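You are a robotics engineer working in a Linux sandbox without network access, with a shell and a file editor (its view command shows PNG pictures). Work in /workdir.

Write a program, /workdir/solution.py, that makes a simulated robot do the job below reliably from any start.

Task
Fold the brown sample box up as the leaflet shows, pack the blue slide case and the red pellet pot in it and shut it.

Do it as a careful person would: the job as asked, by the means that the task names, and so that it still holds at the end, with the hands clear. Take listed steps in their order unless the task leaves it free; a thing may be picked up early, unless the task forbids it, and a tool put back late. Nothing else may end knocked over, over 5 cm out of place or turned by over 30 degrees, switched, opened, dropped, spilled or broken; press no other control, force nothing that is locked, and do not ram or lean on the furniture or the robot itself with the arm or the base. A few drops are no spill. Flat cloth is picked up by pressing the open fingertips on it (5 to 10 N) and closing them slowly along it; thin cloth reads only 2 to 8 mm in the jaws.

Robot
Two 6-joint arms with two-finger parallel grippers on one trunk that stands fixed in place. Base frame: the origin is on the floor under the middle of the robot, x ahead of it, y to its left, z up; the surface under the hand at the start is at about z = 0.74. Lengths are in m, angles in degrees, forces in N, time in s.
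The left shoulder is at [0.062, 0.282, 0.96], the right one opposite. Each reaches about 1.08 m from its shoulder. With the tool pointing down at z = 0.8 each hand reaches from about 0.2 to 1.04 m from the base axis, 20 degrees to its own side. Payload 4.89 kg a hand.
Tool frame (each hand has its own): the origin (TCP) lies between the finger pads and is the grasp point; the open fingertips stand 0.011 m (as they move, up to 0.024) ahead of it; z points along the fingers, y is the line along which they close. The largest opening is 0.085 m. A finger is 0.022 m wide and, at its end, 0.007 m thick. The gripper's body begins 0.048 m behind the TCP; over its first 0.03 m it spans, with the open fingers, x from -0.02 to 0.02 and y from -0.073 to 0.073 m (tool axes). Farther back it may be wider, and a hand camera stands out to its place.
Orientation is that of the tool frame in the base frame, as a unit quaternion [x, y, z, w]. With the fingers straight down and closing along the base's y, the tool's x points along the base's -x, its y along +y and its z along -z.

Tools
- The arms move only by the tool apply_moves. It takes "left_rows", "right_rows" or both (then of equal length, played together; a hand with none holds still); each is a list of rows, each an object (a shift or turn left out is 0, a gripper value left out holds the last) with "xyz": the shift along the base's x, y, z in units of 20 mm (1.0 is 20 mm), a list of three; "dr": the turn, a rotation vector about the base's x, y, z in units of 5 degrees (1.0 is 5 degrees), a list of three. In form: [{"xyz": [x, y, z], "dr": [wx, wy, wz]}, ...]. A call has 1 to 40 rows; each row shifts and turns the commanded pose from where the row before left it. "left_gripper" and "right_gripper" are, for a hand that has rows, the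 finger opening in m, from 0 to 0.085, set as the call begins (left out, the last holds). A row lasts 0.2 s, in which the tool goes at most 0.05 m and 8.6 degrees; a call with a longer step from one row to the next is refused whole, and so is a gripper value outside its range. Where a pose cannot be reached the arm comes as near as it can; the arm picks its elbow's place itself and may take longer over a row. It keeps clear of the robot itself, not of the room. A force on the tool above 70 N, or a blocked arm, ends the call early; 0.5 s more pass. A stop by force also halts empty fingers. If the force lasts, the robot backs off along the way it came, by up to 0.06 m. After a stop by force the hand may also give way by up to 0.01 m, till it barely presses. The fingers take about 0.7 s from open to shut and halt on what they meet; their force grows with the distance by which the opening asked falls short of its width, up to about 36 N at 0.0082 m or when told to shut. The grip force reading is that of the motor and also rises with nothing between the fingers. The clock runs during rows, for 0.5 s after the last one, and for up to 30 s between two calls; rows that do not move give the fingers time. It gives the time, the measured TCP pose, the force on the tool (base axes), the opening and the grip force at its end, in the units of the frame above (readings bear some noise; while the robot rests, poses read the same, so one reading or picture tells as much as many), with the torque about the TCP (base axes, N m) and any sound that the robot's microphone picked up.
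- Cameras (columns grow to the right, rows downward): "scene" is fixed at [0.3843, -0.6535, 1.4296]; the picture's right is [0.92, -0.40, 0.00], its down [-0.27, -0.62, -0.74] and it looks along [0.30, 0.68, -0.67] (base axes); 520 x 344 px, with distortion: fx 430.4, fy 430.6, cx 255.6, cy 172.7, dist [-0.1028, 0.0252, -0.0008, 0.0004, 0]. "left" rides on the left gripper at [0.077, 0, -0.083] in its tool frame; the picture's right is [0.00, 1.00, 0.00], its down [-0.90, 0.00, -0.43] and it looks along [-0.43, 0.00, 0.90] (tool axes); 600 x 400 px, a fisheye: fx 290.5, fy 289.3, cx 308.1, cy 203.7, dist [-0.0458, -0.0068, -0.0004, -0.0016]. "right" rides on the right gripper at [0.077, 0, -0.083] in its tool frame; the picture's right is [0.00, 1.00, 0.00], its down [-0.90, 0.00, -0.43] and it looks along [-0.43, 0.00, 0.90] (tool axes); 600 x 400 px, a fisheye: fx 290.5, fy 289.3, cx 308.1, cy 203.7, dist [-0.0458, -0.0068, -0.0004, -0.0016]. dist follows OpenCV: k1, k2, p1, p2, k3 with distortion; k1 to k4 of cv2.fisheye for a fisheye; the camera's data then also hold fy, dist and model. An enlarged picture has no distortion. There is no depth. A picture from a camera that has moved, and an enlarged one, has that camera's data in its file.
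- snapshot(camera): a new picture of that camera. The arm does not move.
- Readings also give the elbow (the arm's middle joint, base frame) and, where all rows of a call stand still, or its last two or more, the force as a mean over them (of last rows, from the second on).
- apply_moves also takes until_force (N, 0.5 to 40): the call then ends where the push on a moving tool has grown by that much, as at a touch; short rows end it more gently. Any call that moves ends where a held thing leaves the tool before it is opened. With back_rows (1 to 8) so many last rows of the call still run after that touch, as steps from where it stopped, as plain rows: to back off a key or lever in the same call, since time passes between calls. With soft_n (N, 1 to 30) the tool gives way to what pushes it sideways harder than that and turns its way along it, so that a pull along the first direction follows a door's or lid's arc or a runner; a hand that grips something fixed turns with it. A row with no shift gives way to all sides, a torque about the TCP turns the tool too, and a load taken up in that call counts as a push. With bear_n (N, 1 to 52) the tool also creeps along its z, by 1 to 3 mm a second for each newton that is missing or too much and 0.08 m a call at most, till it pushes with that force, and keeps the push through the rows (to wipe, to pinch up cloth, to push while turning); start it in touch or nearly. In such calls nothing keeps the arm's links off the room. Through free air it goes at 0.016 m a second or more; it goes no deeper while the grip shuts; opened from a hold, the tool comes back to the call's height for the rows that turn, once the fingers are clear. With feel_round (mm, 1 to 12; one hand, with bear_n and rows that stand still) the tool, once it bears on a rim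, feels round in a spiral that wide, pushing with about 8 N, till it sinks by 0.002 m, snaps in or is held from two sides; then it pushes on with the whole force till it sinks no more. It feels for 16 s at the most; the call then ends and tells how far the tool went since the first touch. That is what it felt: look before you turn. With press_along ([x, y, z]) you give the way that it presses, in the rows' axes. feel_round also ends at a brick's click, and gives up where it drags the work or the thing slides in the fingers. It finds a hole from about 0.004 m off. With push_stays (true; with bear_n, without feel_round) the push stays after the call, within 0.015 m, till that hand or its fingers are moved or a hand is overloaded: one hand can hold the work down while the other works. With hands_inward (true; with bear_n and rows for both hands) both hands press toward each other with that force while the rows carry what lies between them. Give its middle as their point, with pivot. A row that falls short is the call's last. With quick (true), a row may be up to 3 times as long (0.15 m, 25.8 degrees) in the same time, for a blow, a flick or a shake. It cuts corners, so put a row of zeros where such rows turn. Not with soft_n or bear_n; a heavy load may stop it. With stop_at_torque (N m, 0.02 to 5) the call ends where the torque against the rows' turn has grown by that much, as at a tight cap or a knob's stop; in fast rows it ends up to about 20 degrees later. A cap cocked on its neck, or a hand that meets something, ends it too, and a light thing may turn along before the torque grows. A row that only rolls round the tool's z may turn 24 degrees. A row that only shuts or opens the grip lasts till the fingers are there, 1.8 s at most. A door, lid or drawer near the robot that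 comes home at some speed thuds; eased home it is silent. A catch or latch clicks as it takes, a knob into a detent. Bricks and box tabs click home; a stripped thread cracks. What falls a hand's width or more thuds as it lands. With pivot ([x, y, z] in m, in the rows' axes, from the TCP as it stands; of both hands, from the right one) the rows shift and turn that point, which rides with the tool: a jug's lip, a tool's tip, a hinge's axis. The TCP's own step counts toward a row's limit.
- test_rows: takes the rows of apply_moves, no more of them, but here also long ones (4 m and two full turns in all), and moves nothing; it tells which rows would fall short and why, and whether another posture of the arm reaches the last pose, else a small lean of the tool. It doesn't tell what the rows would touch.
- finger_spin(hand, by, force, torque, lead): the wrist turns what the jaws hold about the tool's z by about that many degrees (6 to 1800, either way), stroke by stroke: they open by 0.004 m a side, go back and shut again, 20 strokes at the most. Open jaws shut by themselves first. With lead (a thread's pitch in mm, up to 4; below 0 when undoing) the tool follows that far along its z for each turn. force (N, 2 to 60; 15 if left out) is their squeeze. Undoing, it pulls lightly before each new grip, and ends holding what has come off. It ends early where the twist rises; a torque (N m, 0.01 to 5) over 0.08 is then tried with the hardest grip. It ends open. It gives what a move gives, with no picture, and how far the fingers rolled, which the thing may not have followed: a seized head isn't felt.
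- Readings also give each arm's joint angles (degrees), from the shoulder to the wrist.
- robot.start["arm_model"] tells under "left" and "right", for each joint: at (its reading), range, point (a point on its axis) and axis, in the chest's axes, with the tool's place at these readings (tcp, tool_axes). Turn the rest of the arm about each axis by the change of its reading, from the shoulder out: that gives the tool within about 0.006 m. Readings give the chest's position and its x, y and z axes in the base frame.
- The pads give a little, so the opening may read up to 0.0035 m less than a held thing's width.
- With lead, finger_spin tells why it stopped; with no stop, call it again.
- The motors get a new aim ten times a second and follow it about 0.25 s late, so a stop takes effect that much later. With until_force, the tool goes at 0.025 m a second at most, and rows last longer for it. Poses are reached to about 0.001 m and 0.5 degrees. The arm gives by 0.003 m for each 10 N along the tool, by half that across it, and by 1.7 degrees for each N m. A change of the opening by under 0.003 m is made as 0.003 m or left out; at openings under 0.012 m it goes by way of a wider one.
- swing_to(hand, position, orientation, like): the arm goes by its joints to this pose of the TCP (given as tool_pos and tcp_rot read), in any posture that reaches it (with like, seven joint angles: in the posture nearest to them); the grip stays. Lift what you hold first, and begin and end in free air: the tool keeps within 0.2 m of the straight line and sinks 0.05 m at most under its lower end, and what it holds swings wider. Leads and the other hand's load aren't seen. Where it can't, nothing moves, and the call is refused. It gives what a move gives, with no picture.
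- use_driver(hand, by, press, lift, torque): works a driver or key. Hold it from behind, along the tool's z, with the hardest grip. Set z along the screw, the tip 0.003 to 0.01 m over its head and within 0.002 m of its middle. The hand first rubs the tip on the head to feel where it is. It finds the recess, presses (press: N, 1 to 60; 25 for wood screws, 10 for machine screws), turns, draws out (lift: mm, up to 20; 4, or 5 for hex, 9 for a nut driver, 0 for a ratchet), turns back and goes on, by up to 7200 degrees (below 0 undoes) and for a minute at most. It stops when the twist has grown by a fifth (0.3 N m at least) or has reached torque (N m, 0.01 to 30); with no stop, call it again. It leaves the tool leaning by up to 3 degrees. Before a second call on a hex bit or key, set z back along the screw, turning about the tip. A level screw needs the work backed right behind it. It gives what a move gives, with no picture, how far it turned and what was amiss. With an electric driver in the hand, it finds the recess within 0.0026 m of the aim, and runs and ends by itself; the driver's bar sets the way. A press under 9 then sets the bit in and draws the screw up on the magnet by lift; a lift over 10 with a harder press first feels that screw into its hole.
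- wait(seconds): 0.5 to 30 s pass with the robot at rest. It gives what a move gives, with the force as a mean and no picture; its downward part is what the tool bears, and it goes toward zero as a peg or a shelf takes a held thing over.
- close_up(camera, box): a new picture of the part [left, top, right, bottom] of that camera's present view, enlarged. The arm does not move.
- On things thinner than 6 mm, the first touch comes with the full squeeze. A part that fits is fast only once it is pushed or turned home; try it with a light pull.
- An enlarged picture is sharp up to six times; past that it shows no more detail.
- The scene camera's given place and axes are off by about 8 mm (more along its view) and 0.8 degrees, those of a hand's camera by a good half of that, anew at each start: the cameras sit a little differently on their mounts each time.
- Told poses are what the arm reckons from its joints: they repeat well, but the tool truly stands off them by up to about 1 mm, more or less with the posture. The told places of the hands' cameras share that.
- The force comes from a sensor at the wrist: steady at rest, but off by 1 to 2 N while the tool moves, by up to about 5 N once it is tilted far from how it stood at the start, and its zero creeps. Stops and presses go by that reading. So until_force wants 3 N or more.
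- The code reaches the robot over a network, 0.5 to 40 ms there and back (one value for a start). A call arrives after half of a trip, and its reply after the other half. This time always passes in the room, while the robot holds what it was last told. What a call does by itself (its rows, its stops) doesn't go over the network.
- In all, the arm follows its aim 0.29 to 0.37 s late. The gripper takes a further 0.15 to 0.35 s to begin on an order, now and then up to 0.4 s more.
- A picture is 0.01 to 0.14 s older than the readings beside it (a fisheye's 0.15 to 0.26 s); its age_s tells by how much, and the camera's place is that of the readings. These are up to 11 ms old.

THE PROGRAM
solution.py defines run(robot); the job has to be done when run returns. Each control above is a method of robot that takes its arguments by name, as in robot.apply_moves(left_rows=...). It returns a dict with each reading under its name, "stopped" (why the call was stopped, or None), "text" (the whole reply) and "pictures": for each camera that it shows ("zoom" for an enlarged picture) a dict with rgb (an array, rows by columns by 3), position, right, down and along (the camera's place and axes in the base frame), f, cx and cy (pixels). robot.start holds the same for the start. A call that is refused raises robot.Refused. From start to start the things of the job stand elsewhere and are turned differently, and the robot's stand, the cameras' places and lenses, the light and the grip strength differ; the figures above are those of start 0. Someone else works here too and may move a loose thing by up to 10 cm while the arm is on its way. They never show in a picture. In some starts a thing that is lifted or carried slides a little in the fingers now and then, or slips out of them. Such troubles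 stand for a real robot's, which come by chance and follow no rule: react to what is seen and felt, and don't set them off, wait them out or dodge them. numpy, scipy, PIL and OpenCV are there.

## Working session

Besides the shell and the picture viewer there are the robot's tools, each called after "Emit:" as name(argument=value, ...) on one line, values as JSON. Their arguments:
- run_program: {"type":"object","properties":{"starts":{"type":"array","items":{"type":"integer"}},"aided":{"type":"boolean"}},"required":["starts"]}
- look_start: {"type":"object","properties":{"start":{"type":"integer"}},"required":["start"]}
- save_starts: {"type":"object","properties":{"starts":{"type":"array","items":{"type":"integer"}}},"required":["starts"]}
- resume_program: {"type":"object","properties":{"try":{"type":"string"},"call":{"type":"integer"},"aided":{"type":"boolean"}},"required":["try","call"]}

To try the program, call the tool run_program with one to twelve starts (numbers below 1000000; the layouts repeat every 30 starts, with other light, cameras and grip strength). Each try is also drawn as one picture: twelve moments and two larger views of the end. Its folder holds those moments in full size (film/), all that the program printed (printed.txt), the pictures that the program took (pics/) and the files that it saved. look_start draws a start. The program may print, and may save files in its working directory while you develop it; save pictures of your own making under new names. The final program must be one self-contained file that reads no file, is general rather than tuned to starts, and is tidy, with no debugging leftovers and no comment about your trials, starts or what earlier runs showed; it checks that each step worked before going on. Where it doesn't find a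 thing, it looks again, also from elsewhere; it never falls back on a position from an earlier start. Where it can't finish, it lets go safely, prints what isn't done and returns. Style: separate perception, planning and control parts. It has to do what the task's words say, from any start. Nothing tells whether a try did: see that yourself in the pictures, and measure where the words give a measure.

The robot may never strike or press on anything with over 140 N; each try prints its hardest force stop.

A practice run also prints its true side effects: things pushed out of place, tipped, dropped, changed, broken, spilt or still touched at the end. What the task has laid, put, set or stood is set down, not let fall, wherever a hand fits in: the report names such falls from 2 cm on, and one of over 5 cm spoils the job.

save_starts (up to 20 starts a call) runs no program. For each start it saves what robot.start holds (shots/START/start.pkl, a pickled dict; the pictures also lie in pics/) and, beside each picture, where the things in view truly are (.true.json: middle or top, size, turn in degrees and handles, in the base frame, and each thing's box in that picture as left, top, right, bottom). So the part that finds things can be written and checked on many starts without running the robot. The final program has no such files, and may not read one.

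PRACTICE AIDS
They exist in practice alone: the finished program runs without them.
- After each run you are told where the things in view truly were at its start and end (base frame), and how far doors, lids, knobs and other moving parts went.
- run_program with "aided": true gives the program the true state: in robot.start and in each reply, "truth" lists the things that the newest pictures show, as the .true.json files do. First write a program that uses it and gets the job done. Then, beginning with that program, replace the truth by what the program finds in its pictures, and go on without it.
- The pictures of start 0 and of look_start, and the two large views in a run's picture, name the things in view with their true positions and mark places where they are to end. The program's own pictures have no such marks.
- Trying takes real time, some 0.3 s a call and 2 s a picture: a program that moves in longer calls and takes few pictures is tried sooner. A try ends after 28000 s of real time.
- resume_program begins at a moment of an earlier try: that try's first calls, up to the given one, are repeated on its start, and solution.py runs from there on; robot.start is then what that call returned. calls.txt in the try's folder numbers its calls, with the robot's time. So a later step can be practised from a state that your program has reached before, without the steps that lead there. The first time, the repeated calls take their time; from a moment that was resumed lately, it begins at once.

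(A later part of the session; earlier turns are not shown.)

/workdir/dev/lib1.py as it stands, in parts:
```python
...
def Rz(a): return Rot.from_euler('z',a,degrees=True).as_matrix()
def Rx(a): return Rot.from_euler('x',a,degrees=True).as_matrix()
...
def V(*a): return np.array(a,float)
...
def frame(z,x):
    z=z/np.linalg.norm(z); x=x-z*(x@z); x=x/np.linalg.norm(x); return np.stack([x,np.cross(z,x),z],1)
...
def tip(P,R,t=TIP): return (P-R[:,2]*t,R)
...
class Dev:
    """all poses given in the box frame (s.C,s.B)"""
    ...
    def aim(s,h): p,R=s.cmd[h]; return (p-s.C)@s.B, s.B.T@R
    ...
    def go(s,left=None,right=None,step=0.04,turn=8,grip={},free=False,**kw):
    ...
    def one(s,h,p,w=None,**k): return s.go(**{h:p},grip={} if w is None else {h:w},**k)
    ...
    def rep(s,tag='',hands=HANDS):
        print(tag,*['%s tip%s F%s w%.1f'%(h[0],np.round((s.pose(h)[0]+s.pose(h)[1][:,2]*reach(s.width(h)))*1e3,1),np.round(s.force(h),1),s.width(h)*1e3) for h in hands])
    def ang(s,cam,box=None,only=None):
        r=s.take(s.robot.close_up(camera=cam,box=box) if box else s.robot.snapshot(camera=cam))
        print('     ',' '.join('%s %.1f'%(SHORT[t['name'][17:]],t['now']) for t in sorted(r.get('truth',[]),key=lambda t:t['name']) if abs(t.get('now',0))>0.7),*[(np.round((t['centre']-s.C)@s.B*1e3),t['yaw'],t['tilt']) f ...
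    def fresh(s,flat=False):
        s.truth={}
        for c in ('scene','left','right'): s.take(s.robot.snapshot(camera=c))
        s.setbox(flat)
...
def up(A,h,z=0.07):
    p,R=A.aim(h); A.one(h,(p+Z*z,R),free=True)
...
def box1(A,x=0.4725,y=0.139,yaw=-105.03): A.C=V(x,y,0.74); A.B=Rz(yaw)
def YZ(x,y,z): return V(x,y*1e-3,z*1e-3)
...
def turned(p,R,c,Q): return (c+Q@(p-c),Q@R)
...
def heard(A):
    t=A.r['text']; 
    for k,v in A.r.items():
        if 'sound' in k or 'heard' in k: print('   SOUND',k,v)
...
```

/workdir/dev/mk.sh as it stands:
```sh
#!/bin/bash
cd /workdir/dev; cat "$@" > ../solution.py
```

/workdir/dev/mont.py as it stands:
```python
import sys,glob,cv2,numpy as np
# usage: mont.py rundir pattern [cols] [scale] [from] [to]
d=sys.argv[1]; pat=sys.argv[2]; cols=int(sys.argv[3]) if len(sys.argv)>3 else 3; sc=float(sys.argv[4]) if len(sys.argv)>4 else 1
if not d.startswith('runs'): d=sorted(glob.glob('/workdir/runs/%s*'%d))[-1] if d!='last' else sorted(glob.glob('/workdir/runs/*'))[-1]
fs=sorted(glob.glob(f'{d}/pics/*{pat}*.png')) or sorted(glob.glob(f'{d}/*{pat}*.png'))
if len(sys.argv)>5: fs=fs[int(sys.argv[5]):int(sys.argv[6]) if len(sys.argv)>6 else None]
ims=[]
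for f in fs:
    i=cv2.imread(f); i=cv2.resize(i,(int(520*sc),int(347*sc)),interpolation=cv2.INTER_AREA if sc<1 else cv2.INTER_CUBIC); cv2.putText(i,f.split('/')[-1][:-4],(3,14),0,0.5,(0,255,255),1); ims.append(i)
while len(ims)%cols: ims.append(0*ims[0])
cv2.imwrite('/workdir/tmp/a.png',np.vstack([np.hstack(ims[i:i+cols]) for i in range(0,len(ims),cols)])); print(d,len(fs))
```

```bash
cd /workdir; cat >> dev/lib1.py <<'E'
def dyz(a): a=np.radians(a); return V(0,np.cos(a),np.sin(a))
def touch(P,n,lam,cam):
    "closed fingers leaning lam toward +y, touching the plane (P,n)"
    u=dyz(90-lam); e=dyz(-lam)
    h=max(-(n@(s*a*e+b*u)) for s in (1,-1) for a,b in ((0.0065,0),(0.013,0.0067)))
    return tip(P+n*h,frame(-u,cam))
def lidpose(x,bw,phi,r,lam,cam):
    n=dyz(phi-90); P=V(x,0.0665,0.0015)+0.0413*dyz(bw)+r*dyz(phi)+0.0015*n
    return touch(P,n,lam,cam)
def release(A,h,w=0.04,z=0.09):
    g=A.aim(h); A.one(h,[g]*5,w); A.one(h,(g[0]-g[1][:,2]*z,g[1]),free=True)
E
cat > dev/e8.py <<'E'
def run(robot):
    A=Dev(robot); box1(A,0.4653,0.1721,-111.47)
    g=A.aim('left'); C0=A.C.copy(); C1=V(0.52,0.10,0.74)
    W=lambda p,R: ((p-A.C)@A.B,A.B.T@R)
    A.one('right',W(V(0.5,-0.2,1.0),frame(-Z,-X)),0,free=True)
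    path=[]
    for t in np.linspace(0,1,16):
        B=Rz(-111.47*(1-t)); path.append(W(C0+(C1-C0)*t+B@(g[0]+Z*0.003),B@g[1]))
    A.one('left',path); box1(A,0.52,0.10,0); A.one('left',g); release(A,'left'); A.fresh()
    R=frame(-dyz(125),-Y); P=V(-0.0915,0.015,0.018)
    A.one('left',[tip(P+dyz(125)*0.09,R),tip(P,R)],0.035,free=True); A.one('left',[tip(P,R)]*5,0); A.rep('grip')
    g=A.aim('left'); H=V(0,0.0665,0.0015)
    T=lambda a,dz=0.001: (lambda p,R:(p-Z*dz,R))(*turned(*g,H,Rx(-a)))
    A.one('left',[T(a) for a in np.linspace(0,45,8)]); A.rep('45'); A.ang('right')
    A.one('left',[T(a) for a in np.linspace(52,91,7)]); A.rep('91'); A.ang('right')
    A.one('left',[T(a,0) for a in np.linspace(84,0,13)]); A.rep('0'); A.ang('right')
    release(A,'left',0.035); A.fresh(); A.ang('right')
E
bash dev/mk.sh lib1.py e8.py
```

```text
(no output)
```

Emit:
resume_program(try="025_start1", call=200, aided=true)

```text
start 1: the program ran to its end; ended at 296 s after 22 calls; force stops 0; side effects: none; picture: runs/029_start1/film.png
truly, at the start (base frame, m): brown sample box middle [0.472, 0.139, 0.741], turned -105.0 degrees; blue slide case middle [0.569, -0.28, 0.753], turned -143.0 degrees; brown sample box inside top [0.473, 0.139, 0.743], turned -105.0 degrees; red pellet pot middle [0.528, -0.217, 0.753], turned -157.0 degrees; grey sample tray middle [0.548, -0.247, 0.744], turned -147.0 degrees; brown sample box left back ear middle [0.584, 0.225, 0.741], turned to 0.0 degrees (shut 90.0, open 0.0); brown sample box left side middle [0.501, 0.247, 0.741], turned to 0.0 degrees (shut 90.0, open 0.0); brown sample box left lid wing middle [0.664, 0.193, 0.741], turned to 0.0 degrees (shut 90.0, open 0.0); yellow lens cloth middle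 [0.63, -0.482, 0.762], its own corners [[0.596, -0.401, 0.741], [0.587, -0.474, 0.758], [0.646, -0.615, 0.741], [0.599, -0.498, 0.768]], 18% lying open; brown sample box back wall middle [0.556, 0.116, 0.741], turned to -0.0 degrees (shut 90.0, open 0.0); brown sample box lid middle [0.635, 0.095, 0.741], turned to -0.0 degrees (shut 90.0, open 0.0); brown sample box left front ear middle [0.415, 0.27, 0.741], turned to -0.0 degrees (shut 90.0, open 0.0); brown sample box front wall middle [0.387, 0.162, 0.741], turned to -0.0 degrees (shut 90.0, open 0.0); brown sample box lid flap middle [0.71, 0.075, 0.741], turned to 0.0 degrees (shut 90.0, open 0.0); brown sample box wall top middle [0.364, 0.168, 0.741], turned to -0.0 degrees (shut 90.0, open 0.0); brown sample box right back ear middle [0.526, 0.009, 0.741], turned to 0.0 degrees (shut 90.0, open 0.0)
truly, at the end (base frame, m): brown sample box middle [0.521, 0.1, 0.741], turned 0.0 degrees; blue slide case middle [0.569, -0.28, 0.753], turned -143.0 degrees; brown sample box inside top [0.521, 0.102, 0.743], turned 0.0 degrees; red pellet pot middle [0.528, -0.217, 0.753], turned -157.0 degrees; brown sample box left side middle [0.429, 0.101, 0.762], turned to 89.7 degrees (shut 90.0, open 0.0); brown sample box wall top middle [0.521, 0.037, 0.783], turned to 81.6 degrees (shut 90.0, open 0.0); brown sample box inner wall middle [0.521, 0.04, 0.763], turned to 97.3 degrees (shut 90.0, open 0.0); brown sample box front wall middle [0.521, 0.033, 0.762], turned to 89.3 degrees (shut 90.0, open 0.0); brown sample box left back ear middle [0.453, 0.166, 0.762], turned to 84.4 degrees (shut 90.0, open 0.0); brown sample box back wall middle [0.521, 0.184, 0.753], turned to 35.1 degrees (shut 90.0, open 0.0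); brown sample box left lid wing middle [0.433, 0.245, 0.814], turned to 82.8 degrees (shut 90.0, open 0.0); brown sample box right side middle [0.613, 0.1, 0.762], turned to 88.5 degrees (shut 90.0, open 0.0); brown sample box right back ear middle [0.59, 0.166, 0.762], turned to 82.7 degrees (shut 90.0, open 0.0); brown sample box lid middle [0.521, 0.251, 0.8], turned to -0.0 degrees (shut 90.0, open 0.0); brown sample box lid flap middle [0.522, 0.296, 0.851], turned to 74.7 degrees (shut 90.0, open 0.0); grey sample tray middle [0.548, -0.247, 0.744], turned -147.0 degrees
truly, parts that move: brown sample box left back ear turns from 90 (shut) to 0 (open) degrees: 0 at the start, 0 to 90 on the way, 84.4 at the end; brown sample box left side turns from 90 (shut) to 0 (open) degrees: 0 at the start, 0 to 89.7 on the way, 89.7 at the end; brown sample box left lid wing turns from 90 (shut) to 0 (open) degrees: 0 at the start, 0 to 82.9 on the way, 82.8 at the end; brown sample box back wall turns from 90 (shut) to 0 (open) degrees: -0 at the start, -0.2 to 90.6 on the way, 35.1 at the end; brown sample box lid turns from 90 (shut) to 0 (open) degrees: -0 at the start, -0 to 2.5 on the way, -0 at the end; brown sample box left front ear turns from 90 (shut) to 0 (open) degrees: -0 at the start, -0 to -0 on the way, -0 at the end; brown sample box front wall turns from 90 (shut) to 0 (open) degrees: -0 at the start, -0 to 89.3 on the way, 89.3 at the end; brown sample box lid flap turns from 90 (shut) to 0 (open) degrees: 0 at the start, 0 to 144.1 on the way, 74.7 at the end
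box [0.5206 0.0996 0.74  ] -0.35376990586420326
grip l tip[-90.8  15.7  17.6] F[-2.2 -0.7  0.2] w2.8 r tip[ -17.8 -299.5  236.9] F[ 0.3 -0.1 -0.2] w0.0
45 l tip[-90.6  41.5  50.6] F[0.2 0.6 2.4] w2.8 r tip[ -17.8 -299.6  236.9] F[ 0.1  0.1 -0.1] w0.0
      BW 42.3 FW 89.3 IW 97.3 LBE 84.6 LW 82.8 LS 88.9 LID 2.5 FLAP 74.7 RBE 84.1 RW 84.4 RS 88.5 WT 81.6 (array([ 1., 18., 50.]), -1.0, 45)
91 l tip[-90.6  83.4  52.9] F[2.2 1.5 4. ] w2.8 r tip[ -17.9 -299.6  237. ] F[0.4 0.3 0. ] w0.0
      BW 90.6 FW 89.3 IW 97.3 LBE 90.0 LW 82.8 LS 88.9 FLAP 74.7 RBE 90.0 RW 84.4 RS 88.5 WT 81.6 (array([ 1., 66., 69.]), -1.0, 91)
0 l tip[-91.5  15.2  18. ] F[-2.1  0.3  0.1] w2.8 r tip[ -17.9 -299.5  236.9] F[0.7 0.2 0.2] w0.0
      BW 35.1 FW 89.3 IW 97.3 LBE 84.4 LW 82.8 LS 89.7 FLAP 74.7 RBE 82.7 RW 84.4 RS 88.5 WT 81.6 (array([0., 0., 2.]), 0.0, 0)
box [0.5208 0.1004 0.74  ] -0.20487480877592745
      BW 35.1 FW 89.3 IW 97.3 LBE 84.4 LW 82.8 LS 89.7 FLAP 74.7 RBE 82.7 RS 88.5 WT 81.6 (array([ 0., -0.,  1.]), 0.0, 0)
```

```bash
cd /workdir; tail -3 runs/029_start1/calls.txt; cat > dev/e9.py <<'E'
def run(robot):
    A=Dev(robot); box1(A,0.5208,0.1004,-0.2); cam=-X
    Rw=lambda dz: touch(YZ(0,-66,44.5+dz),Z,-45,cam)
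    Lp=lambda bw,phi,r,lam: lidpose(0,bw,phi,r/1e3,lam,cam)
    p,R=Lp(30,30,150,45)
    A.go(right=[Rw(60),Rw(5)],left=[(p+Z*0.15,R),(p,R)],grip={'left':0,'right':0},free=True); A.rep('near')
    A.one('right',Rw(-5),step=0.004); A.rep('hold')
    A.one('left',[Lp(30,30,108,45),Lp(45,47,108,45),Lp(60,68,108,42),Lp(75,90,105,38),Lp(88,112,100,30)],step=0.02); A.rep('112'); A.ang('left')
    A.one('left',[Lp(90,p,95,25) for p in (122,132,142)],step=0.02); A.rep('142'); A.ang('left')
    A.one('left',[Lp(90,p,95,20) for p in (148,153)],step=0.01); A.rep('153'); A.ang('left')
    F=lambda y,z: touch(YZ(0,y,z),-Y,-60,cam) 
    E=lambda y,z: tip(YZ(0,y-3.25,z-5.6),frame(-dyz(150),cam))
    A.one('right',[Rw(2),E(-85,63)],step=0.01); A.rep('off'); A.ang('left')
    A.one('left',[Lp(90,p,95,20) for p in (157,161)],step=0.01); A.rep('161'); A.ang('left')
    A.one('right',[E(-70,62),E(-53,61)],step=0.005); A.rep('flap'); A.ang('left')
    A.one('left',[Lp(90,p,95,20) for p in (165,169)],step=0.005); A.rep('169'); A.ang('left')
    A.one('right',[E(-70,62),E(-110,80)],step=0.015); A.rep('away'); A.ang('left')
    A.one('left',[Lp(90,p,95,20) for p in (173,177,180)],step=0.005); A.rep('180'); heard(A); A.ang('left')
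    A.one('left',[Lp(90,p,95,20) for p in (182,184)],step=0.003,until_force=12); A.rep('184'); heard(A); A.ang('left')
    up(A,'left',0.02); A.ang('left'); up(A,'left',0.1); A.ang('left'); A.ang('right')
E
bash dev/mk.sh lib1.py e9.py
```

```text
220 295.5 s snapshot
221 295.5 s snapshot
222 295.5 s snapshot
```

Emit:
resume_program(try="029_start1", call=222, aided=true)

```text
start 1: the program ran to its end; ended at 322 s after 27 calls; force stops 0; side effects: none; picture: runs/030_start1/film.png
truly, at the start (base frame, m): brown sample box middle [0.472, 0.139, 0.741], turned -105.0 degrees; blue slide case middle [0.569, -0.28, 0.753], turned -143.0 degrees; brown sample box inside top [0.473, 0.139, 0.743], turned -105.0 degrees; red pellet pot middle [0.528, -0.217, 0.753], turned -157.0 degrees; grey sample tray middle [0.548, -0.247, 0.744], turned -147.0 degrees; brown sample box left back ear middle [0.584, 0.225, 0.741], turned to 0.0 degrees (shut 90.0, open 0.0); brown sample box left side middle [0.501, 0.247, 0.741], turned to 0.0 degrees (shut 90.0, open 0.0); brown sample box left lid wing middle [0.664, 0.193, 0.741], turned to 0.0 degrees (shut 90.0, open 0.0); yellow lens cloth middle [0.63, -0.482, 0.762], its own corners [[0.596, -0.401, 0.741], [0.587, -0.474, 0.758], [0.646, -0.615, 0.741], [0.599, -0.498, 0.768]], 18% lying open; brown sample box back wall middle [0.556, 0.116, 0.741], turned to -0.0 degrees (shut 90.0, open 0.0); brown sample box lid middle [0.635, 0.095, 0.741], turned to -0.0 degrees (shut 90.0, open 0.0); brown sample box left front ear middle [0.415, 0.27, 0.741], turned to -0.0 degrees (shut 90.0, open 0.0); brown sample box front wall middle [0.387, 0.162, 0.741], turned to -0.0 degrees (shut 90.0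, open 0.0); brown sample box lid flap middle [0.71, 0.075, 0.741], turned to 0.0 degrees (shut 90.0, open 0.0); brown sample box wall top middle [0.364, 0.168, 0.741], turned to -0.0 degrees (shut 90.0, open 0.0); brown sample box right back ear middle [0.526, 0.009, 0.741], turned to 0.0 degrees (shut 90.0, open 0.0)
truly, at the end (base frame, m): blue slide case middle [0.569, -0.28, 0.753], turned -143.0 degrees; brown sample box inside top [0.522, 0.1, 0.743], turned 0.0 degrees; red pellet pot middle [0.528, -0.217, 0.753], turned -157.0 degrees; brown sample box wall top middle [0.521, 0.035, 0.783], turned to 81.6 degrees (shut 90.0, open 0.0); brown sample box front wall middle [0.521, 0.031, 0.762], turned to 89.3 degrees (shut 90.0, open 0.0); brown sample box inner wall middle [0.521, 0.039, 0.763], turned to 97.2 degrees (shut 90.0, open 0.0); brown sample box lid flap middle [0.521, 0.042, 0.76], turned to 87.7 degrees (shut 90.0, open 0.0); brown sample box lid middle [0.522, 0.103, 0.779], turned to 92.6 degrees (shut 90.0, open 0.0); brown sample box left lid wing middle [0.434, 0.102, 0.764], turned to 87.3 degrees (shut 90.0, open 0.0); brown sample box left side middle [0.43, 0.099, 0.762], turned to 89.7 degrees (shut 90.0, open 0.0); brown sample box right side middle [0.613, 0.098, 0.762], turned to 89.3 degrees (shut 90.0, open 0.0); brown sample box back wall middle [0.522, 0.165, 0.762], turned to 90.4 degrees (shut 90.0, open 0.0); grey sample tray middle [0.548, -0.247, 0.744], turned -147.0 degrees; sample box leaflet middle [0.867, -0.103, 0.873], turned -94.0 degrees
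truly, parts that move: brown sample box left back ear turns from 90 (shut) to 0 (open) degrees: 0 at the start, 0 to 90.1 on the way, 89.8 at the end; brown sample box left side turns from 90 (shut) to 0 (open) degrees: 0 at the start, 0 to 89.7 on the way, 89.7 at the end; brown sample box left lid wing turns from 90 (shut) to 0 (open) degrees: 0 at the start, 0 to 87.3 on the way, 87.3 at the end; brown sample box back wall turns from 90 (shut) to 0 (open) degrees: -0 at the start, -0.2 to 90.6 on the way, 90.4 at the end; brown sample box lid turns from 90 (shut) to 0 (open) degrees: -0 at the start, -0 to 92.6 on the way, 92.6 at the end; brown sample box left front ear turns from 90 (shut) to 0 (open) degrees: -0 at the start, -0 to 89.5 on the way, 89.5 at the end; brown sample box front wall turns from 90 (shut) to 0 (open) degrees: -0 at the start, -0 to 89.4 on the way, 89.3 at the end; brown sample box lid flap turns from 90 (shut) to 0 (open) degrees: 0 at the start, 0 to 113 on the way, 87.7 at the end
6.6  44.1] F[ 1.3  0.5 -0.5] w0.0
      BW 90.6 FW 89.4 IW 97.3 LBE 90.1 LW 86.8 LS 89.7 LID 51.2 FLAP 74.7 RBE 90.1 RW 85.2 RS 88.5 WT 81.6 (array([0., 3., 5.]), 0.0, 3)
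153 l tip[  0.3 -17.4  88. ] F[0.5 2.5 0.6] w0.0 r tip[ -0.3 -66.3  44.3] F[ 1.3  0.  -0.4] w0.0
      BW 90.6 FW 89.4 IW 97.3 LBE 90.1 LW 87.1 LS 89.7 LID 62.9 FLAP 74.7 RBE 90.1 RW 86.0 RS 88.5 WT 81.6 (array([0., 3., 5.]), 0.0, 3)
off l tip[  0.4 -17.3  87.7] F[0.4 0.8 0.8] w0.0 r tip[  0.5 -87.8  56.8] F[ 1.5  1.4 -0.9] w0.0
      BW 90.6 FW 89.3 IW 97.3 LBE 90.0 LW 87.1 LS 89.7 LID 62.1 FLAP 74.7 RBE 90.0 RW 85.9 RS 88.5 WT 81.6 (array([ 0., -1.,  1.]), 0.0, 0)
161 l tip[  0.7 -22.9  74.8] F[0.4 2.5 1.3] w0.0 r tip[  0.5 -87.9  56.9] F[ 1.8  1.8 -1. ] w0.0
      BW 90.6 FW 89.3 IW 97.3 LBE 90.0 LW 87.1 LS 89.7 LID 70.2 FLAP 74.7 RBE 90.0 RW 86.3 RS 88.5 WT 81.6 (array([ 0., -1.,  1.]), 0.0, 0)
flap l tip[  0.7 -22.6  75.3] F[0.1 3.8 1.7] w0.0 r tip[  0.2 -56.5  54.5] F[ 1.8 -1.  -1.6] w0.0
      BW 90.4 FW 89.3 IW 97.3 LBE 89.8 LW 87.1 LS 89.7 LID 70.1 FLAP 106.8 RBE 89.8 RW 86.3 RS 88.5 WT 81.6 (array([ 0., -1.,  1.]), 0.0, 0)
169 l tip[  1.  -25.9  65.2] F[-0.2  5.2  5. ] w0.0 r tip[  0.  -57.2  53.6] F[ 1.9 -2.6 -3.8] w0.0
      BW 90.6 FW 89.3 IW 97.2 LBE 90.0 LW 87.2 LS 89.7 LID 76.5 FLAP 113.0 RBE 90.0 RW 86.5 RS 88.5 WT 81.6 (array([ 1., -1.,  1.]), 0.0, 0)
away l tip[  0.8 -27.   63.2] F[0.6 1.5 0.9] w0.0 r tip[   0.  -113.3   74.1] F[ 2.3  2.1 -0.5] w0.0
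      BW 90.4 FW 89.3 IW 97.2 LBE 89.8 LW 87.2 LS 89.7 LID 78.2 FLAP 96.4 RBE 89.8 RW 86.6 RS 88.5 WT 81.6 (array([ 1., -2.,  1.]), 0.0, 0)
180 l tip[  0.9 -29.2  46.5] F[0.4 0.2 1.7] w0.0 r tip[  -0.  -113.    74.2] F[ 1.9  1.8 -0.4] w0.0
      BW 90.4 FW 89.3 IW 97.2 LBE 89.8 LFE 89.5 LW 87.3 LS 89.7 LID 88.9 FLAP 91.3 RW 87.0 RS 88.8 WT 81.6 (array([ 1., -2.,  1.]), 0.0, 0)
184 l tip[  0.9 -29.   40.8] F[1.4 0.5 2.4] w0.0 r tip[  -0.  -113.    74.2] F[ 2.1  1.7 -0.7] w0.0
      BW 90.5 FW 89.3 IW 97.2 LBE 89.8 LFE 89.5 LW 87.3 LS 89.7 LID 92.6 FLAP 87.7 RW 87.3 RS 89.3 WT 81.6 (array([ 1., -2.,  1.]), 0.0, 0)
      BW 90.4 FW 89.3 IW 97.2 LBE 89.8 LFE 89.5 LW 87.3 LS 89.7 LID 92.6 FLAP 87.7 RW 87.3 RS 89.3 WT 81.6 (array([ 1., -2.,  1.]), 0.0, 0)
      BW 90.4 FW 89.3 IW 97.2 LBE 89.8 LW 87.3 LS 89.7 LID 92.6 FLAP 87.7 RBE 89.8 RW 87.3 RS 89.3 WT 81.6 (array([ 1., -2.,  1.]), 0.0, 0)
      BW 90.4 FW 89.3 IW 97.2 LBE 89.8 LW 87.3 LS 89.7 LID 92.6 FLAP 87.7 RBE 89.8 RW 87.3 RS 89.3 WT 81.6 (array([ 1., -2.,  1.]), 0.0, 0)
```

```bash
cd /workdir; cat runs/030_start1/printed.txt | head -12; grep -c SOUND runs/030_start1/printed.txt; python3 dev/mont.py last '' 4 0.75 3
```

```text
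near l tip[ -0.2 239.5  82.7] F[ 1.7  2.5 -1.1] w0.0 r tip[ -1.2 -66.3  54.2] F[ 1.5  1.2 -0.7] w0.0
hold l tip[ -0.2 239.6  82.8] F[ 1.4  2.2 -1.1] w0.0 r tip[ -0.2 -66.   44.4] F[1.7 1.2 0.5] w0.0
112 l tip[  0.3  35.4 138. ] F[1.9 2.3 0.5] w0.0 r tip[ -0.3 -66.3  44.5] F[1.4 0.7 0.1] w0.0
      BW 90.6 FW 89.3 IW 97.3 LBE 90.1 LW 82.8 LS 89.7 LID 18.0 FLAP 74.7 RBE 90.1 RW 84.4 RS 88.5 WT 81.6 (array([0., 3., 6.]), 0.0, 4)
142 l tip[  0.   -6.3 103.5] F[1.5 3.2 1.5] w0.0 r tip[ -0.3 -66.6  44.1] F[ 1.3  0.5 -0.5] w0.0
      BW 90.6 FW 89.4 IW 97.3 LBE 90.1 LW 86.8 LS 89.7 LID 51.2 FLAP 74.7 RBE 90.1 RW 85.2 RS 88.5 WT 81.6 (array([0., 3., 5.]), 0.0, 3)
153 l tip[  0.3 -17.4  88. ] F[0.5 2.5 0.6] w0.0 r tip[ -0.3 -66.3  44.3] F[ 1.3  0.  -0.4] w0.0
      BW 90.6 FW 89.4 IW 97.3 LBE 90.1 LW 87.1 LS 89.7 LID 62.9 FLAP 74.7 RBE 90.1 RW 86.0 RS 88.5 WT 81.6 (array([0., 3., 5.]), 0.0, 3)
off l tip[  0.4 -17.3  87.7] F[0.4 0.8 0.8] w0.0 r tip[  0.5 -87.8  56.8] F[ 1.5  1.4 -0.9] w0.0
      BW 90.6 FW 89.3 IW 97.3 LBE 90.0 LW 87.1 LS 89.7 LID 62.1 FLAP 74.7 RBE 90.0 RW 85.9 RS 88.5 WT 81.6 (array([ 0., -1.,  1.]), 0.0, 0)
161 l tip[  0.7 -22.9  74.8] F[0.4 2.5 1.3] w0.0 r tip[  0.5 -87.9  56.9] F[ 1.8  1.8 -1. ] w0.0
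      BW 90.6 FW 89.3 IW 97.3 LBE 90.0 LW 87.1 LS 89.7 LID 70.2 FLAP 74.7 RBE 90.0 RW 86.3 RS 88.5 WT 81.6 (array([ 0., -1.,  1.]), 0.0, 0)
0
/workdir/runs/030_start1 11
```

View /workdir/tmp/a.png

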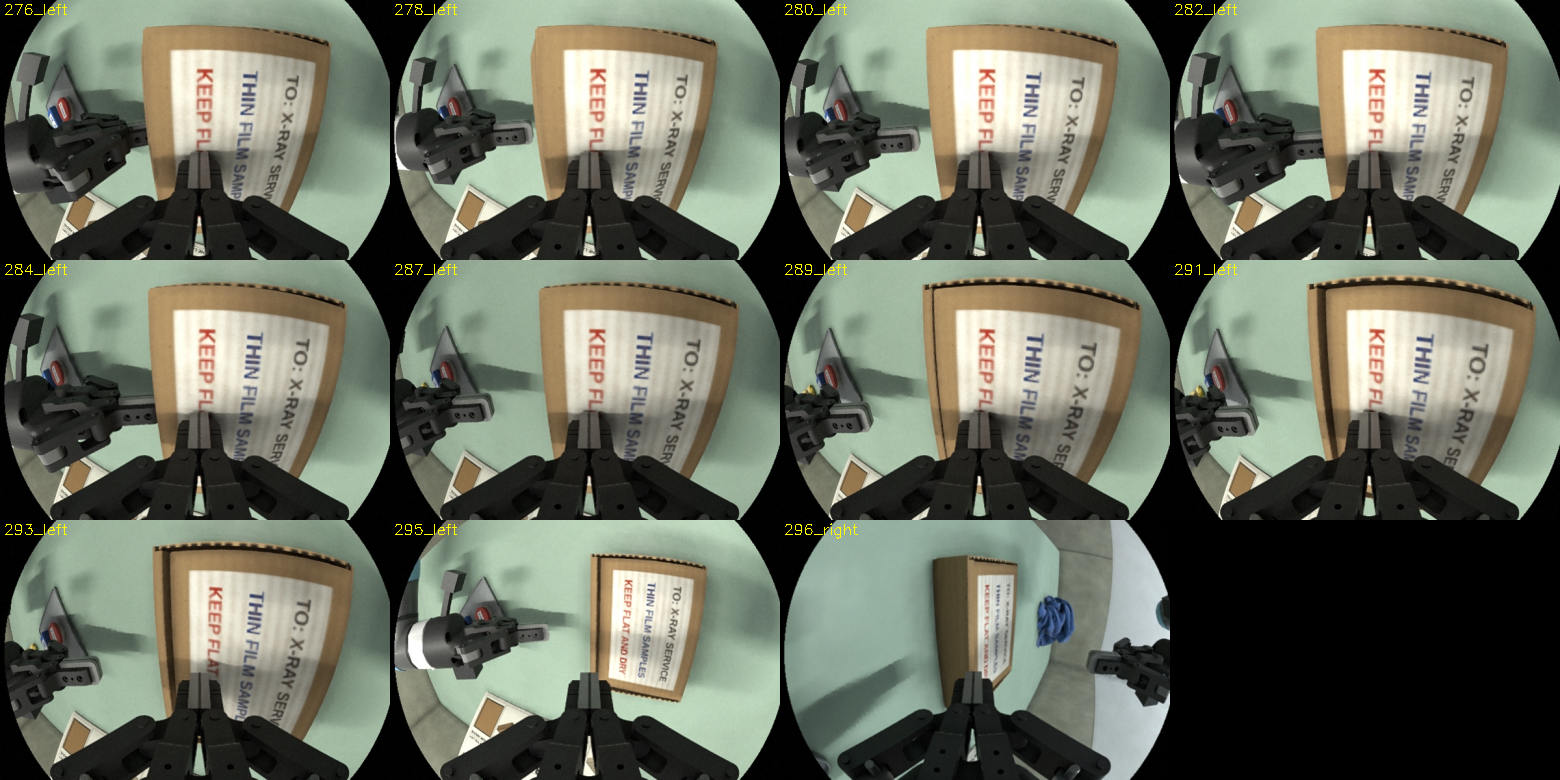

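```bash
cd /workdir; for r in 016 017 020 021 022 023 024; do echo "== $r"; sed -n '/^def run/,$p' runs/${r}_start1/solution.py | cut -c1-220 | head -0; cut -c1-200 runs/${r}_start1/printed.txt | sed 's/(array//' | head -34; done
```

```text
== 016
box [0.4715 0.139  0.74  ] -105.03202609244374
hold [ 1.3084 -4.101  20.2   ]
  table z 0.1 cmd -0.5 f 2.3; d 2.7 N 4.9
  table z 0.1 cmd -0.5 f 2.3; d 4.2 N 10.4
  table z 0.1 cmd -0.5 f 2.3; d 4.6 N 10.5
  lifted l tip[-79.1  -0.2  29.9] F[-6.6  1.  -0.7] w85.5
  top l tip[-44.5  -0.2  27.6] F[-2.1 -0.6  4.5] w50.4
      LS 134.2 ([1., 1., 1.]), -105.0, 0)
      LS 68.2 ([1., 1., 1.]), -105.0, 0)
hold [ 1.4998 -6.7417 29.7   ]
  table z -0.0 cmd -0.5 f 3.6; d 2.7 N 10.3
  table z -0.0 cmd -0.5 f 3.6; d 3.0 N 10.4
  table z -0.0 cmd -0.5 f 3.6; d 3.4 N 11.9
  lifted r tip[79.7  0.6 29.5] F[8.4 2.4 1.5] w85.5
  top r tip[44.3  0.2 28. ] F[3.7 0.2 3.2] w50.8
      LS 68.2 RS 134.7 ([-0.,  1.,  1.]), -105.0, 0)
      LS 68.2 RBE -1.0 RFE -1.0 RS 68.8 ([-0.,  1.,  1.]), -105.0, 0)
  ear r tip[ 79.  -37.5  11.9] F[-0.5 -0.2  0.2] w0.0
      LS 68.2 RBE -1.0 RFE 170.1 RS 63.8 ([-0.,  1.,  1.]), -105.0, 0)
      LS 68.2 RBE -1.0 RFE 88.4 RS 63.8 ([-0.,  1.,  1.]), -105.0, 0)
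  ear r tip[86.2 33.1 12.9] F[-2.9  1.7  1.2] w0.0
      LS 68.2 RBE 172.0 RFE 88.3 RS 36.3 ([-0.,  1.,  1.]), -105.0, 0)
      LS 68.2 RBE 90.6 RFE 88.3 RS 54.2 ([-0.,  1.,  1.]), -105.0, 0)
hold [ 0.4624 -2.8786 19.8   ]
  ear l tip[-82.2 -35.7  11.9] F[ 0.9 -3.1  1.6] w0.0
      LFE 172.0 LS 50.7 RBE 90.5 RFE 88.3 RS 54.2 ([-0.,  1.,  1.]), -105.0, 0)
      LFE 89.6 LS 54.4 RBE 90.5 RFE 88.3 RS 54.2 ([-0.,  1.,  1.]), -105.0, 0)
  ear l tip[-89.8  31.8  13. ] F[2.2 1.5 2. ] w0.0
      LBE 172.0 LFE 89.6 LS 26.6 RBE 90.5 RFE 88.3 RS 54.2 ([-1.,  1.,  1.]), -105.0, 0)
      LBE 91.6 LFE 89.6 LS 51.9 RBE 90.5 RFE 88.3 RS 54.2 ([-1.,  1.,  1.]), -105.0, 0)
      LBE 91.6 LFE 89.6 LS 51.9 RBE 90.5 RFE 88.3 RS 54.2 ([-0.,  1.,  2.]), -105.0, 0)
== 017
  ear r tip[ 73.2 -43.7  11.5] F[-0.7 -0.6  0.7] w0.0
      LS 68.2 RBE -1.0 RFE 157.0 RS 66.1 ([-0.,  0.,  1.]), -105.0, 0)
      LS 68.2 RBE -1.0 RFE 80.6 RS 65.6 ([-0.,  0.,  1.]), -105.0, 0)
  ear r tip[73.2 43.6 12. ] F[-0.4  0.5  0. ] w0.0
      LS 68.2 RBE 157.9 RFE 80.6 RS 65.3 ([-0.,  0.,  1.]), -105.0, 0)
      LS 68.2 RBE 81.0 RFE 80.6 RS 65.1 ([-0.,  0.,  1.]), -105.0, 0)
   drift left [ -1.6  -1.1 -10.4]
hold [ 0.2244 -3.1495 22.4   ]
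  ear l tip[-73.6 -44.2  12.2] F[-0.2 -1.5 -0.8] w0.0
      LFE 158.4 LS 63.7 RBE 81.0 RFE 80.6 RS 65.1 ([ 0., -0.,  1.]), -105.0, 0)
      LFE 81.5 LS 63.6 RBE 81.0 RFE 80.6 RS 65.1 ([-0.,  0.,  1.]), -105.0, 0)
  ear l tip[-73.6  44.2  11.5] F[0.1 0.3 0.3] w0.0
      LBE 158.6 LFE 81.5 LS 64.8 RBE 81.0 RFE 80.6 RS 65.1 ([-0.,  0.,  1.]), -105.0, 0)
      LBE 81.1 LFE 81.5 LS 64.7 RBE 81.0 RFE 80.6 RS 65.1 ([-0.,  0.,  1.]), -105.0, 0)
hold [ 2.807  -6.5978 28.2   ]
  table z -0.1 cmd -1.5 f 2.6; d 1.8 N 1.1
  table z -0.1 cmd -1.5 f 2.6; d 3.3 N 3.8
  table z -0.1 cmd -1.5 f 2.6; d 4.3 N 6.3
  table z -0.1 cmd -1.5 f 2.6; d 4.6 N 4.9
  table z -0.1 cmd -1.5 f 2.6; d 5.3 N 6.7
  lifted r tip[ 11.7 -78.6  65.9] F[-0.1 -0.  -0.4] w85.3
      LBE 81.1 LFE 81.5 LS 64.7 RBE 80.9 RFE 80.6 RS 65.1 ([1., 2., 1.]), -105.0, 0)
  up r tip[ 12.  -36.9  80.1] F[ 0.3 -0.  -0.8] w50.4
      LBE 81.1 LFE 81.5 LS 64.7 RBE 80.9 RFE 80.6 RS 65.1 ([1., 2., 1.]), -105.0, 0)
  over r tip[ 11.9 -11.7  68.9] F[ 0.6 -0.6 -1.2] w50.4
      LBE 81.1 LFE 81.5 LS 64.7 RBE 80.9 RFE 80.6 RS 65.1 ([1., 2., 1.]), -105.0, 0)
  over r tip[11.6 -9.  35.8] F[-0.2  0.  -1. ] w50.4
      LBE 81.1 LFE 81.5 LS 64.7 RBE 80.9 RFE 80.6 RS 65.1 ([1., 2., 1.]), -105.0, 0)
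      LBE 81.1 LFE 81.5 LS 64.7 RBE 80.9 RFE 80.6 RS 65.1 ([1., 2., 1.]), -105.0, 0)
== 020
   drift left [ 0.5  0.7 -1.5]
grip l tip[-91.1   9.8   8.4] F[-0.8 -1.   2.8] w2.8
under l tip[-91.5  10.9  11.8] F[-1.  -0.8  2.7] w2.8 r tip[  19.4 -129.1   13.7] F[ 0.4 -0.8 -1.7] w50.4
      BW 3.8 LBE 81.1 LFE 81.4 LS 90.1 RBE 80.8 RFE 80.5 RS 65.1 ([-0., -2.,  6.]), -105.0, 4)
down l tip[-91.5  10.8   8.2] F[-2.4  1.7 13.2] w2.8 r tip[  19.6 -129.5   13.8] F[ 0.7 -1.2 -2.4] w50.4
  up l tip[-91.5  12.3   8.1] F[ 0.1  2.6 12.2] w3.2 r tip[  19.2 -112.    50. ] F[ 1.4 -5.7 -0.9] w50.8
      FW 20.9 IW 10.2 LBE 81.1 LFE 81.5 LS 89.7 RBE 80.8 RFE 80.5 RS 65.1 WT 11.7 ([0., 2., 2.]), -105.0, 0)
  up l tip[-91.5  12.3   8. ] F[ 1.5  0.8 12. ] w3.2 r tip[ 19.8 -79.   71.3] F[-0.4 -3.1 -1.3] w50.4
      FW 52.9 IW 6.8 LBE 81.1 LFE 86.9 LS 89.8 RBE 80.8 RFE 80.5 RS 65.1 WT 8.2 ([0., 2., 2.]), -104.0, 0)
  up l tip[-91.7  12.3   7.9] F[ 1.3 -0.1 12.3] w3.2 r tip[ 19.5 -44.2  81.9] F[-0.8 -2.3 -2.4] w50.4
      FW 83.7 IW 5.5 LBE 81.1 LFE 89.1 LS 89.8 RBE 80.8 RFE 86.5 RS 65.1 WT 6.6 ([0., 2., 2.]), -104.0, 0)
  over l tip[-91.8  12.4   7.9] F[ 0.3  3.4 10.6] w3.2 r tip[ 19.7 -15.5  68.8] F[ 2.  -4.2  3.6] w50.8
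      FW 91.4 IW 12.5 LBE 81.1 LFE 104.2 LS 89.8 RBE 80.8 RFE 106.2 RS 65.5 WT 38.5 ([0., 2., 1.]), -104.0, 0)
  over l tip[-91.9  12.4   7.8] F[ 0.9  3.1 13.1] w3.2 r tip[ 19.3 -12.2  40. ] F[ 0.1 -2.7  4.5] w51.9
      FW 91.6 IW 9.5 LBE 81.1 LFE 111.3 LS 89.9 RBE 80.8 RFE 135.9 RS 90.9 WT 83.1 ([0., 2., 1.]), -104.0, 0)
      FW 40.7 LBE 81.1 LFE 86.0 LS 90.0 RBE 80.8 RFE 80.6 RS 69.1 WT 35.5 ([-1.,  0.,  2.]), -105.0, 0)
== 021
a35 l tip[-91.1  11.    7.1] F[-0.5 -0.2 10.5] w2.8 r tip[ 29.6 -39.4  64.6] F[-1.3 -1.2  1.7] w0.0
      FW 81.6 IW 5.4 LBE 81.1 LFE 89.0 LS 89.9 RBE 80.8 RFE 101.8 RS 69.5 WT 63.1 ([ 1., -0.,  1.]), -105.0, 0)
a15 l tip[-91.   11.2   7.1] F[-0.6  1.8 11.7] w3.2 r tip[ 29.7 -26.9  53.6] F[ 0.4 -3.1  3.7] w0.0
      FW 90.9 IW 7.5 LBE 81.1 LFE 93.4 LS 89.9 RBE 80.8 RFE 122.5 RS 76.5 WT 69.3 ([ 1., -0.,  1.]), -105.0, 0)
a0 l tip[-91.   11.2   7. ] F[-0.6  1.4 12.3] w3.2 r tip[ 29.6 -24.8  46.8] F[ 1.7 -2.1  6.2] w0.0
      FW 91.6 IW 9.2 LBE 81.1 LFE 108.9 LS 89.8 RBE 80.8 RFE 130.5 RS 83.5 WT 76.4 ([ 1., -0.,  1.]), -105.0, 0)
a-12 l tip[-91.   11.2   7. ] F[-0.8  1.  10.7] w3.2 r tip[ 29.7 -24.6  41.1] F[ 1.3 -0.8  9.8] w0.0
      FW 91.6 IW 9.2 LBE 81.1 LFE 108.9 LS 89.9 RBE 80.8 RFE 135.7 RS 91.9 WT 84.3 ([ 1., -0.,  1.]), -105.0, 0)
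a-24 l tip[-91.3  11.3   6.7] F[-1.2  1.8 10.6] w3.2 r tip[ 29.7 -24.7  40.6] F[ 5.4  2.5 22.9] w0.0
      FW 91.5 IW 9.9 LBE 81.1 LFE 107.9 LS 90.0 RBE 80.8 RFE 135.5 RS 91.9 WT 84.1 ([ 1., -0.,  1.]), -105.0, 0)
a-36 l tip[-91.3  11.3   6.7] F[-1.   1.9 12.7] w2.8 r tip[ 29.6 -24.7  40.4] F[ 7.7  7.8 34.8] w0.0
      FW 91.4 IW 11.0 LBE 81.1 LFE 105.5 LS 90.0 RBE 80.8 RFE 135.1 RS 92.0 WT 83.6 ([ 1., -0.,  1.]), -105.0, 0)
== 022
over l tip[-90.9  12.4   7.8] F[ 1.8  3.5 13.1] w3.2 r tip[34.6 -5.6 51.6] F[-0.3 -3.7  5. ] w50.8
      FW 91.6 IW 12.6 LBE 81.1 LFE 109.4 LS 89.7 RBE 80.8 RFE 117.0 RS 68.8 WT 54.3 ([1., 3., 1.]), -104.0, 0)
   drift left [-2.3  0.9 -5.8]
released l tip[-91.6   9.5  93.6] F[-1.  -0.7 -0.4] w40.0 r tip[34.1 -3.6 51. ] F[0.3 0.1 5.5] w50.4
      FW 91.3 IW 11.5 LBE 81.1 LFE 104.2 LS 89.0 RBE 80.8 RFE 118.3 RS 70.1 WT 57.7 ([1., 4., 1.]), -104.0, 0)
straddle l tip[-45.5 -50.3  41.9] F[-1.7  2.8  9.4] w48.0 r tip[34.4 -3.9 48.8] F[0.1 0.3 1.5] w50.4
      FW 91.4 IW 14.0 LBE 81.1 LFE 101.1 LS 81.9 RBE 80.8 RFE 121.5 RS 72.3 WT 60.1 ([1., 4., 1.]), -104.0, 0)
r off l tip[-45.4 -50.5  41.6] F[-2.6  2.7  9.1] w48.0 r tip[84.8 -4.  78.9] F[-0.4  0.2  0.6] w50.4
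      FW 91.0 IW 14.0 LBE 81.1 LFE 100.7 LS 82.1 RBE 80.8 RFE 121.7 RS 72.5 WT 61.0 ([1., 4., 1.]), -104.0, 0)
grip r tip[91.4 -0.4 11.3] F[ 0.7 -0.8 -0.2] w3.2
      FW 89.3 IW 11.5 LBE 81.0 LFE 99.0 LS 83.5 RBE 80.8 RFE 89.5 RS 89.7 WT 68.1 ([-1.,  4.,  2.]), -104.0, 0)
press l tip[-45.4 -49.2  35.2] F[-1.4  2.2  5. ] w44.8 r tip[91.8 -0.6 11.3] F[ 1.8 -1.6  0.4] w3.2
      FW 89.4 IW 11.6 LBE 81.0 LFE 99.3 LS 86.4 RBE 80.8 RFE 89.5 RS 89.7 WT 78.3 ([-1.,  4.,  2.]), -104.0, 0)
press l tip[-45.4 -49.   28.6] F[-0.4  0.9  4.5] w40.5 r tip[91.7 -0.5 11.3] F[ 1.5 -1.6 -0.2] w3.2
      FW 89.5 IW 11.8 LBE 81.0 LFE 97.0 LS 91.6 RBE 80.8 RFE 89.5 RS 89.8 WT 95.7 ([-1.,  4.,  2.]), -104.0, 0)
press l tip[-44.9 -50.2  24.1] F[-2.2  0.9  5.3] w34.4 r tip[91.9 -0.6 11.3] F[ 1.5 -1.7 -0.1] w3.2
      FW 89.9 IW 27.1 LBE 81.0 LFE 91.7 LS 90.3 RBE 80.8 RFE 89.6 RS 89.9 WT 98.1 ([-1.,  4.,  1.]), -104.0, 0)
press l tip[-44.8 -53.6  20.9] F[-1.5  2.   5.4] w26.7 r tip[91.6 -1.2 11.2] F[ 1.  -3.   0.2] w3.2
      FW 89.9 IW 42.8 LBE 81.0 LFE 90.7 LS 90.2 RBE 80.8 RFE 89.6 RS 89.9 WT 98.0 ([-1.,  3.,  1.]), -104.0, 0)
press l tip[-44.5 -57.3  17.9] F[-2.8  4.2  5.2] w19.6 r tip[91.6 -1.5 11.2] F[ 1.9 -3.8  0.1] w3.2
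      FW 88.9 IW 59.8 LBE 81.0 LFE 89.5 LS 89.9 RBE 80.8 RFE 89.5 RS 89.9 WT 97.0 ([-1.,  2.,  1.]), -104.0, 0)
pinch l tip[-44.5 -60.5  18.3] F[-1.   4.2  6.9] w16.4 r tip[91.  -2.  11.2] F[ 0.6 -5.5  0. ] w3.2
032
right_gripper_force: 39.4
right_joint angles: [37.6, 34.0, 0.0, 105.0, 139.0, 89.6, 51.9]
right_elbow: [0.2438, -0.2691, 1.3121]
left joints allow a turn about the tool's z of: [80.0, -260.0]
chest position: [-0.0, 0.0, 0.96]
chest axes: [[1.0, 0.0, 0.0001], [0.0, 1.0, 0.0], [-0.0001, 0.0, 1.0]]
      FW 88.3 IW 81.9 LBE 81.0 LFE 89.4 LS 88.4 RBE 80.8 RFE 89.4 RS 89.6 WT 83.0 ([-2.,  1.,  1.]), -104.0, 0)
      FW 86.7 IW 63.3 LBE 81.0 LFE 89.2 LS 87.2 RBE 80.8 RFE 89.2 RS 87.2 WT 75.3 ([-1., -1.,  2.]), -104.0, 0)
      FW 52.8 IW 44.5 LBE 80.9 LFE 81.6 LS 68.6 RBE 80.8 RFE 80.8 RS 69.2 WT 54.2 ([-2., -7.,  2.]), -103.0, 0)
== 023
wait l tip[-44.5 -60.6  18.3] F[-1.   4.   6.9] w16.0 r tip[91.1 -1.8 11.2] F[ 0.1 -5.7 -0.3] w3.2
again l tip[-44.7 -59.9  18.6] F[ 0.5  2.3 -0.7] w9.7 r tip[90.6 -0.1 11.9] F[-0.8 -1.9  0. ] w3.2
   NOTE heard: click, click
again l tip[-44.5 -59.6  18.6] F[ 0.9  2.1 -0.4] w9.7 r tip[90.9 -0.1 11.9] F[-1.4 -2.  -0.3] w3.2
again l tip[-44.3 -59.2  18.6] F[ 1.4  1.6 -0.2] w9.7 r tip[90.3 -0.2 12.1] F[-1.7 -1.8  0.1] w3.2
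      FW 89.5 IW 98.9 LBE 81.0 LFE 89.5 LS 88.4 RBE 80.8 RFE 89.5 RS 89.4 WT 81.6 ([-2.,  5.,  2.]), -104.0, 0)
rot 4 l tip[-44.2 -60.9  18.8] F[0.8 5.7 4.6] w9.9 r tip[90.2 -0.7 12.6] F[-2.3 -4.8  1.1] w3.2
   SOUND heard click, click
rot 8 l tip[-44.1 -61.4  18.6] F[1.5 6.5 4.3] w10.8 r tip[90.  -1.3 14.1] F[-1.3 -6.5  4.9] w3.2
   SOUND heard click, click
rot 12 l tip[-44.  -61.8  18.9] F[3.5 6.4 5.6] w11.6 r tip[89.8 -1.7 15.6] F[-0.7 -7.8  8.5] w3.2
   SOUND heard click, click
      FW 89.3 IW 99.8 LBE 81.0 LFE 89.5 LS 88.4 RBE 80.8 RFE 89.5 RS 89.4 WT 79.0 ([-2.,  3.,  7.]), -104.0, 4)
rot 6 l tip[-44.3 -61.3  18.3] F[1.6 4.5 2.7] w9.9 r tip[90.3 -1.3 14.7] F[-1.  -5.8  7. ] w3.2
   SOUND heard click, click
rot 0 l tip[-44.2 -60.3  18.1] F[0.2 2.  6.1] w9.7 r tip[90.6 -1.1 13.5] F[-1.1 -3.5  3.6] w3.2
   SOUND heard click, click
      FW 90.6 IW 95.5 LBE 81.0 LFE 90.0 LS 88.8 RBE 80.8 RFE 89.9 RS 89.4 WT 85.3 ([-2.,  4.,  4.]), -105.0, 2)
rot -4 l tip[-44.2 -59.7  18.1] F[2.4 2.1 5.4] w9.9 r tip[91.  -1.5 10.8] F[-1.9 -2.6 -1.7] w2.8
   SOUND heard click, click
rot 0 l tip[-43.8 -60.6  18.2] F[2.2 2.2 7.3] w9.7 r tip[90.7 -1.4 11.9] F[-1.3 -3.6  0.5] w3.2
   SOUND heard click, click
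      FW 90.0 IW 95.1 LBE 81.0 LFE 89.6 LS 88.8 RBE 80.8 RFE 89.6 RS 89.4 WT 85.6 ([-1.,  3.,  3.]), -104.0, 1)
== 024
   drift left [-2.1  1.  -3.1]
box [0.478  0.1396 0.74  ] -104.52978724914111
      FW 89.3 IW 97.3 LBE 81.0 LS 88.4 RBE 80.8 RS 89.4 WT 81.6 ([-0., -0.,  2.]), -104.0, 0)
   drift left [ 0.9  1.1 -0.8]
  N 7.6  N 10.2  N 11.3  N 11.6  N 13.9  lifted l tip[-68.4 180.4  22.9] F[-10.5   0.7   1.2] w85.5
  top l tip[-37.4 180.3   7. ] F[ 0.8 -3.8 14.3] w51.7
      FW 89.3 IW 97.3 LBE 81.0 LW 158.6 LS 88.4 RBE 80.8 RS 89.4 WT 81.6 ([2., 0., 2.]), -104.0, 0)
   stopped: stopped in row 4 (left hand): the held thing left the tool; the commanded pose is now the measured one
      FW 89.3 IW 97.3 LBE 81.0 LW 83.1 LS 88.4 RBE 80.8 RS 89.4 WT 81.6 ([2., 0., 2.]), -104.0, 0)
   drift right [ 1.3 -0.8 10.2]
  N 11.6  N 12.6  lifted r tip[ 70.4 180.8  22.8] F[8.7 1.7 0.5] w85.5
  top r tip[ 36.6 180.6   5.8] F[-1.1 -1.1 14.2] w51.9
      FW 89.3 LBE 81.0 LW 82.9 LS 88.4 RBE 80.8 RW 162.7 RS 89.4 WT 81.6 ([0., 1., 2.]), -104.0, 0)
   stopped: stopped in row 5 (right hand): the held thing left the tool; the commanded pose is now the measured one
      FW 89.3 IW 97.3 LBE 81.0 LW 82.9 LS 88.4 RBE 80.8 RW 84.6 RS 89.4 WT 81.6 ([0., 1., 2.]), -104.0, 0)
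  N 4.2  N 4.7  N 4.1  N 5.4  N 4.9  lifted r tip[ 15.2 198.3  12.3] F[0.3 0.4 0. ] w85.3
  top r tip[ 15.  180.3   6.1] F[ 4.2 -6.3 12.5] w51.7
      IW 97.3 LBE 81.0 LFE 89.6 LW 82.9 LS 88.4 FLAP 1.1 RBE 80.8 RW 84.6 RS 89.4 WT 81.6 ([-22., -17.,   2.]), -110.0, 0)
      IW 97.3 LBE 81.0 LW 82.9 LS 88.4 FLAP 1.1 RBE 80.8 RW 84.6 RS 89.4 WT 81.6 ([-22., -17.,   2.]), -110.0, 0)
   drift left [ 2.4  1.3 11. ]
```

```bash
cd /workdir; for r in 020 023 024 ; do echo "== $r"; sed -n '/^def run/,$p' runs/${r}_start1/solution.py ; done; cut -c1-200 runs/014_start18/printed.txt | head -30
```

```text
== 020
def run(robot):
    A=Dev(robot); box1(A,0.4735,0.1385)
    gripside(A,'left',0.01)
    front1(A,'right',0.02)
== 023
def run(robot):
    A=Dev(robot); box1(A,0.4735,0.1385)
    A.take(robot.wait(seconds=3)); A.rep('wait')
    p,R=A.aim('left'); T=p+R[:,2]*reach(0.016)
    for k in range(3):
        A.one('left',[(p,R)]*2,0.019); A.one('left',[(p,R)]*4,0.0); A.rep('again')
    A.ang('left')
    for a in (4,8,12,6,0,-4,0):
        A.one('left',[turned(p,R,T-Y*0.008,Rx(a))]*2); A.rep('rot %d'%a); heard(A)
        if a in (12,0): A.ang('left')
== 024
def run(robot):
    A=Dev(robot); box1(A,0.4735,0.1385)
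    A.go(left=[A.aim('left')]*3,right=[A.aim('right')]*3,grip={'left':0.04,'right':0.04})
    A.go(**{h:(A.aim(h)[0]+Z*0.12,A.aim(h)[1]) for h in HANDS},free=True); A.fresh(); A.ang('left')
    for hand in HANDS:
        o=other(hand); sx=out(hand)[0]
        h=Hinge(V(sx*0.087,0.18,0.0015),sx*X,Z,0.033)
        A.go(**{hand:h.pad(h.at(h.L+0.008,0,0.1),86,0.085,-Y),o:holdpose(o,-sx*0.045,0.17,0.1)},grip={hand:0.085,o:0},free=True)
        hold(A,o,-sx*0.045,0.17,35)
        foldflat(A,hand,h,-Y,178,N0=14)
        if hand=='left': up(A,o)
    h=Hinge(V(0.015,0.2306,0.0015),Y,Z,0.033)
    A.one('right',h.pad(h.at(h.L+0.008,0,0.1),86,0.085,X),0.085,free=True)
    foldflat(A,'right',h,X,178,N0=19)
    up(A,'left')
box [0.5373 0.1029 0.74  ] -58.13865252698104
[ 0.2183 -0.8497  1.0437] [ 0.4723  0.864  -0.1744]
```

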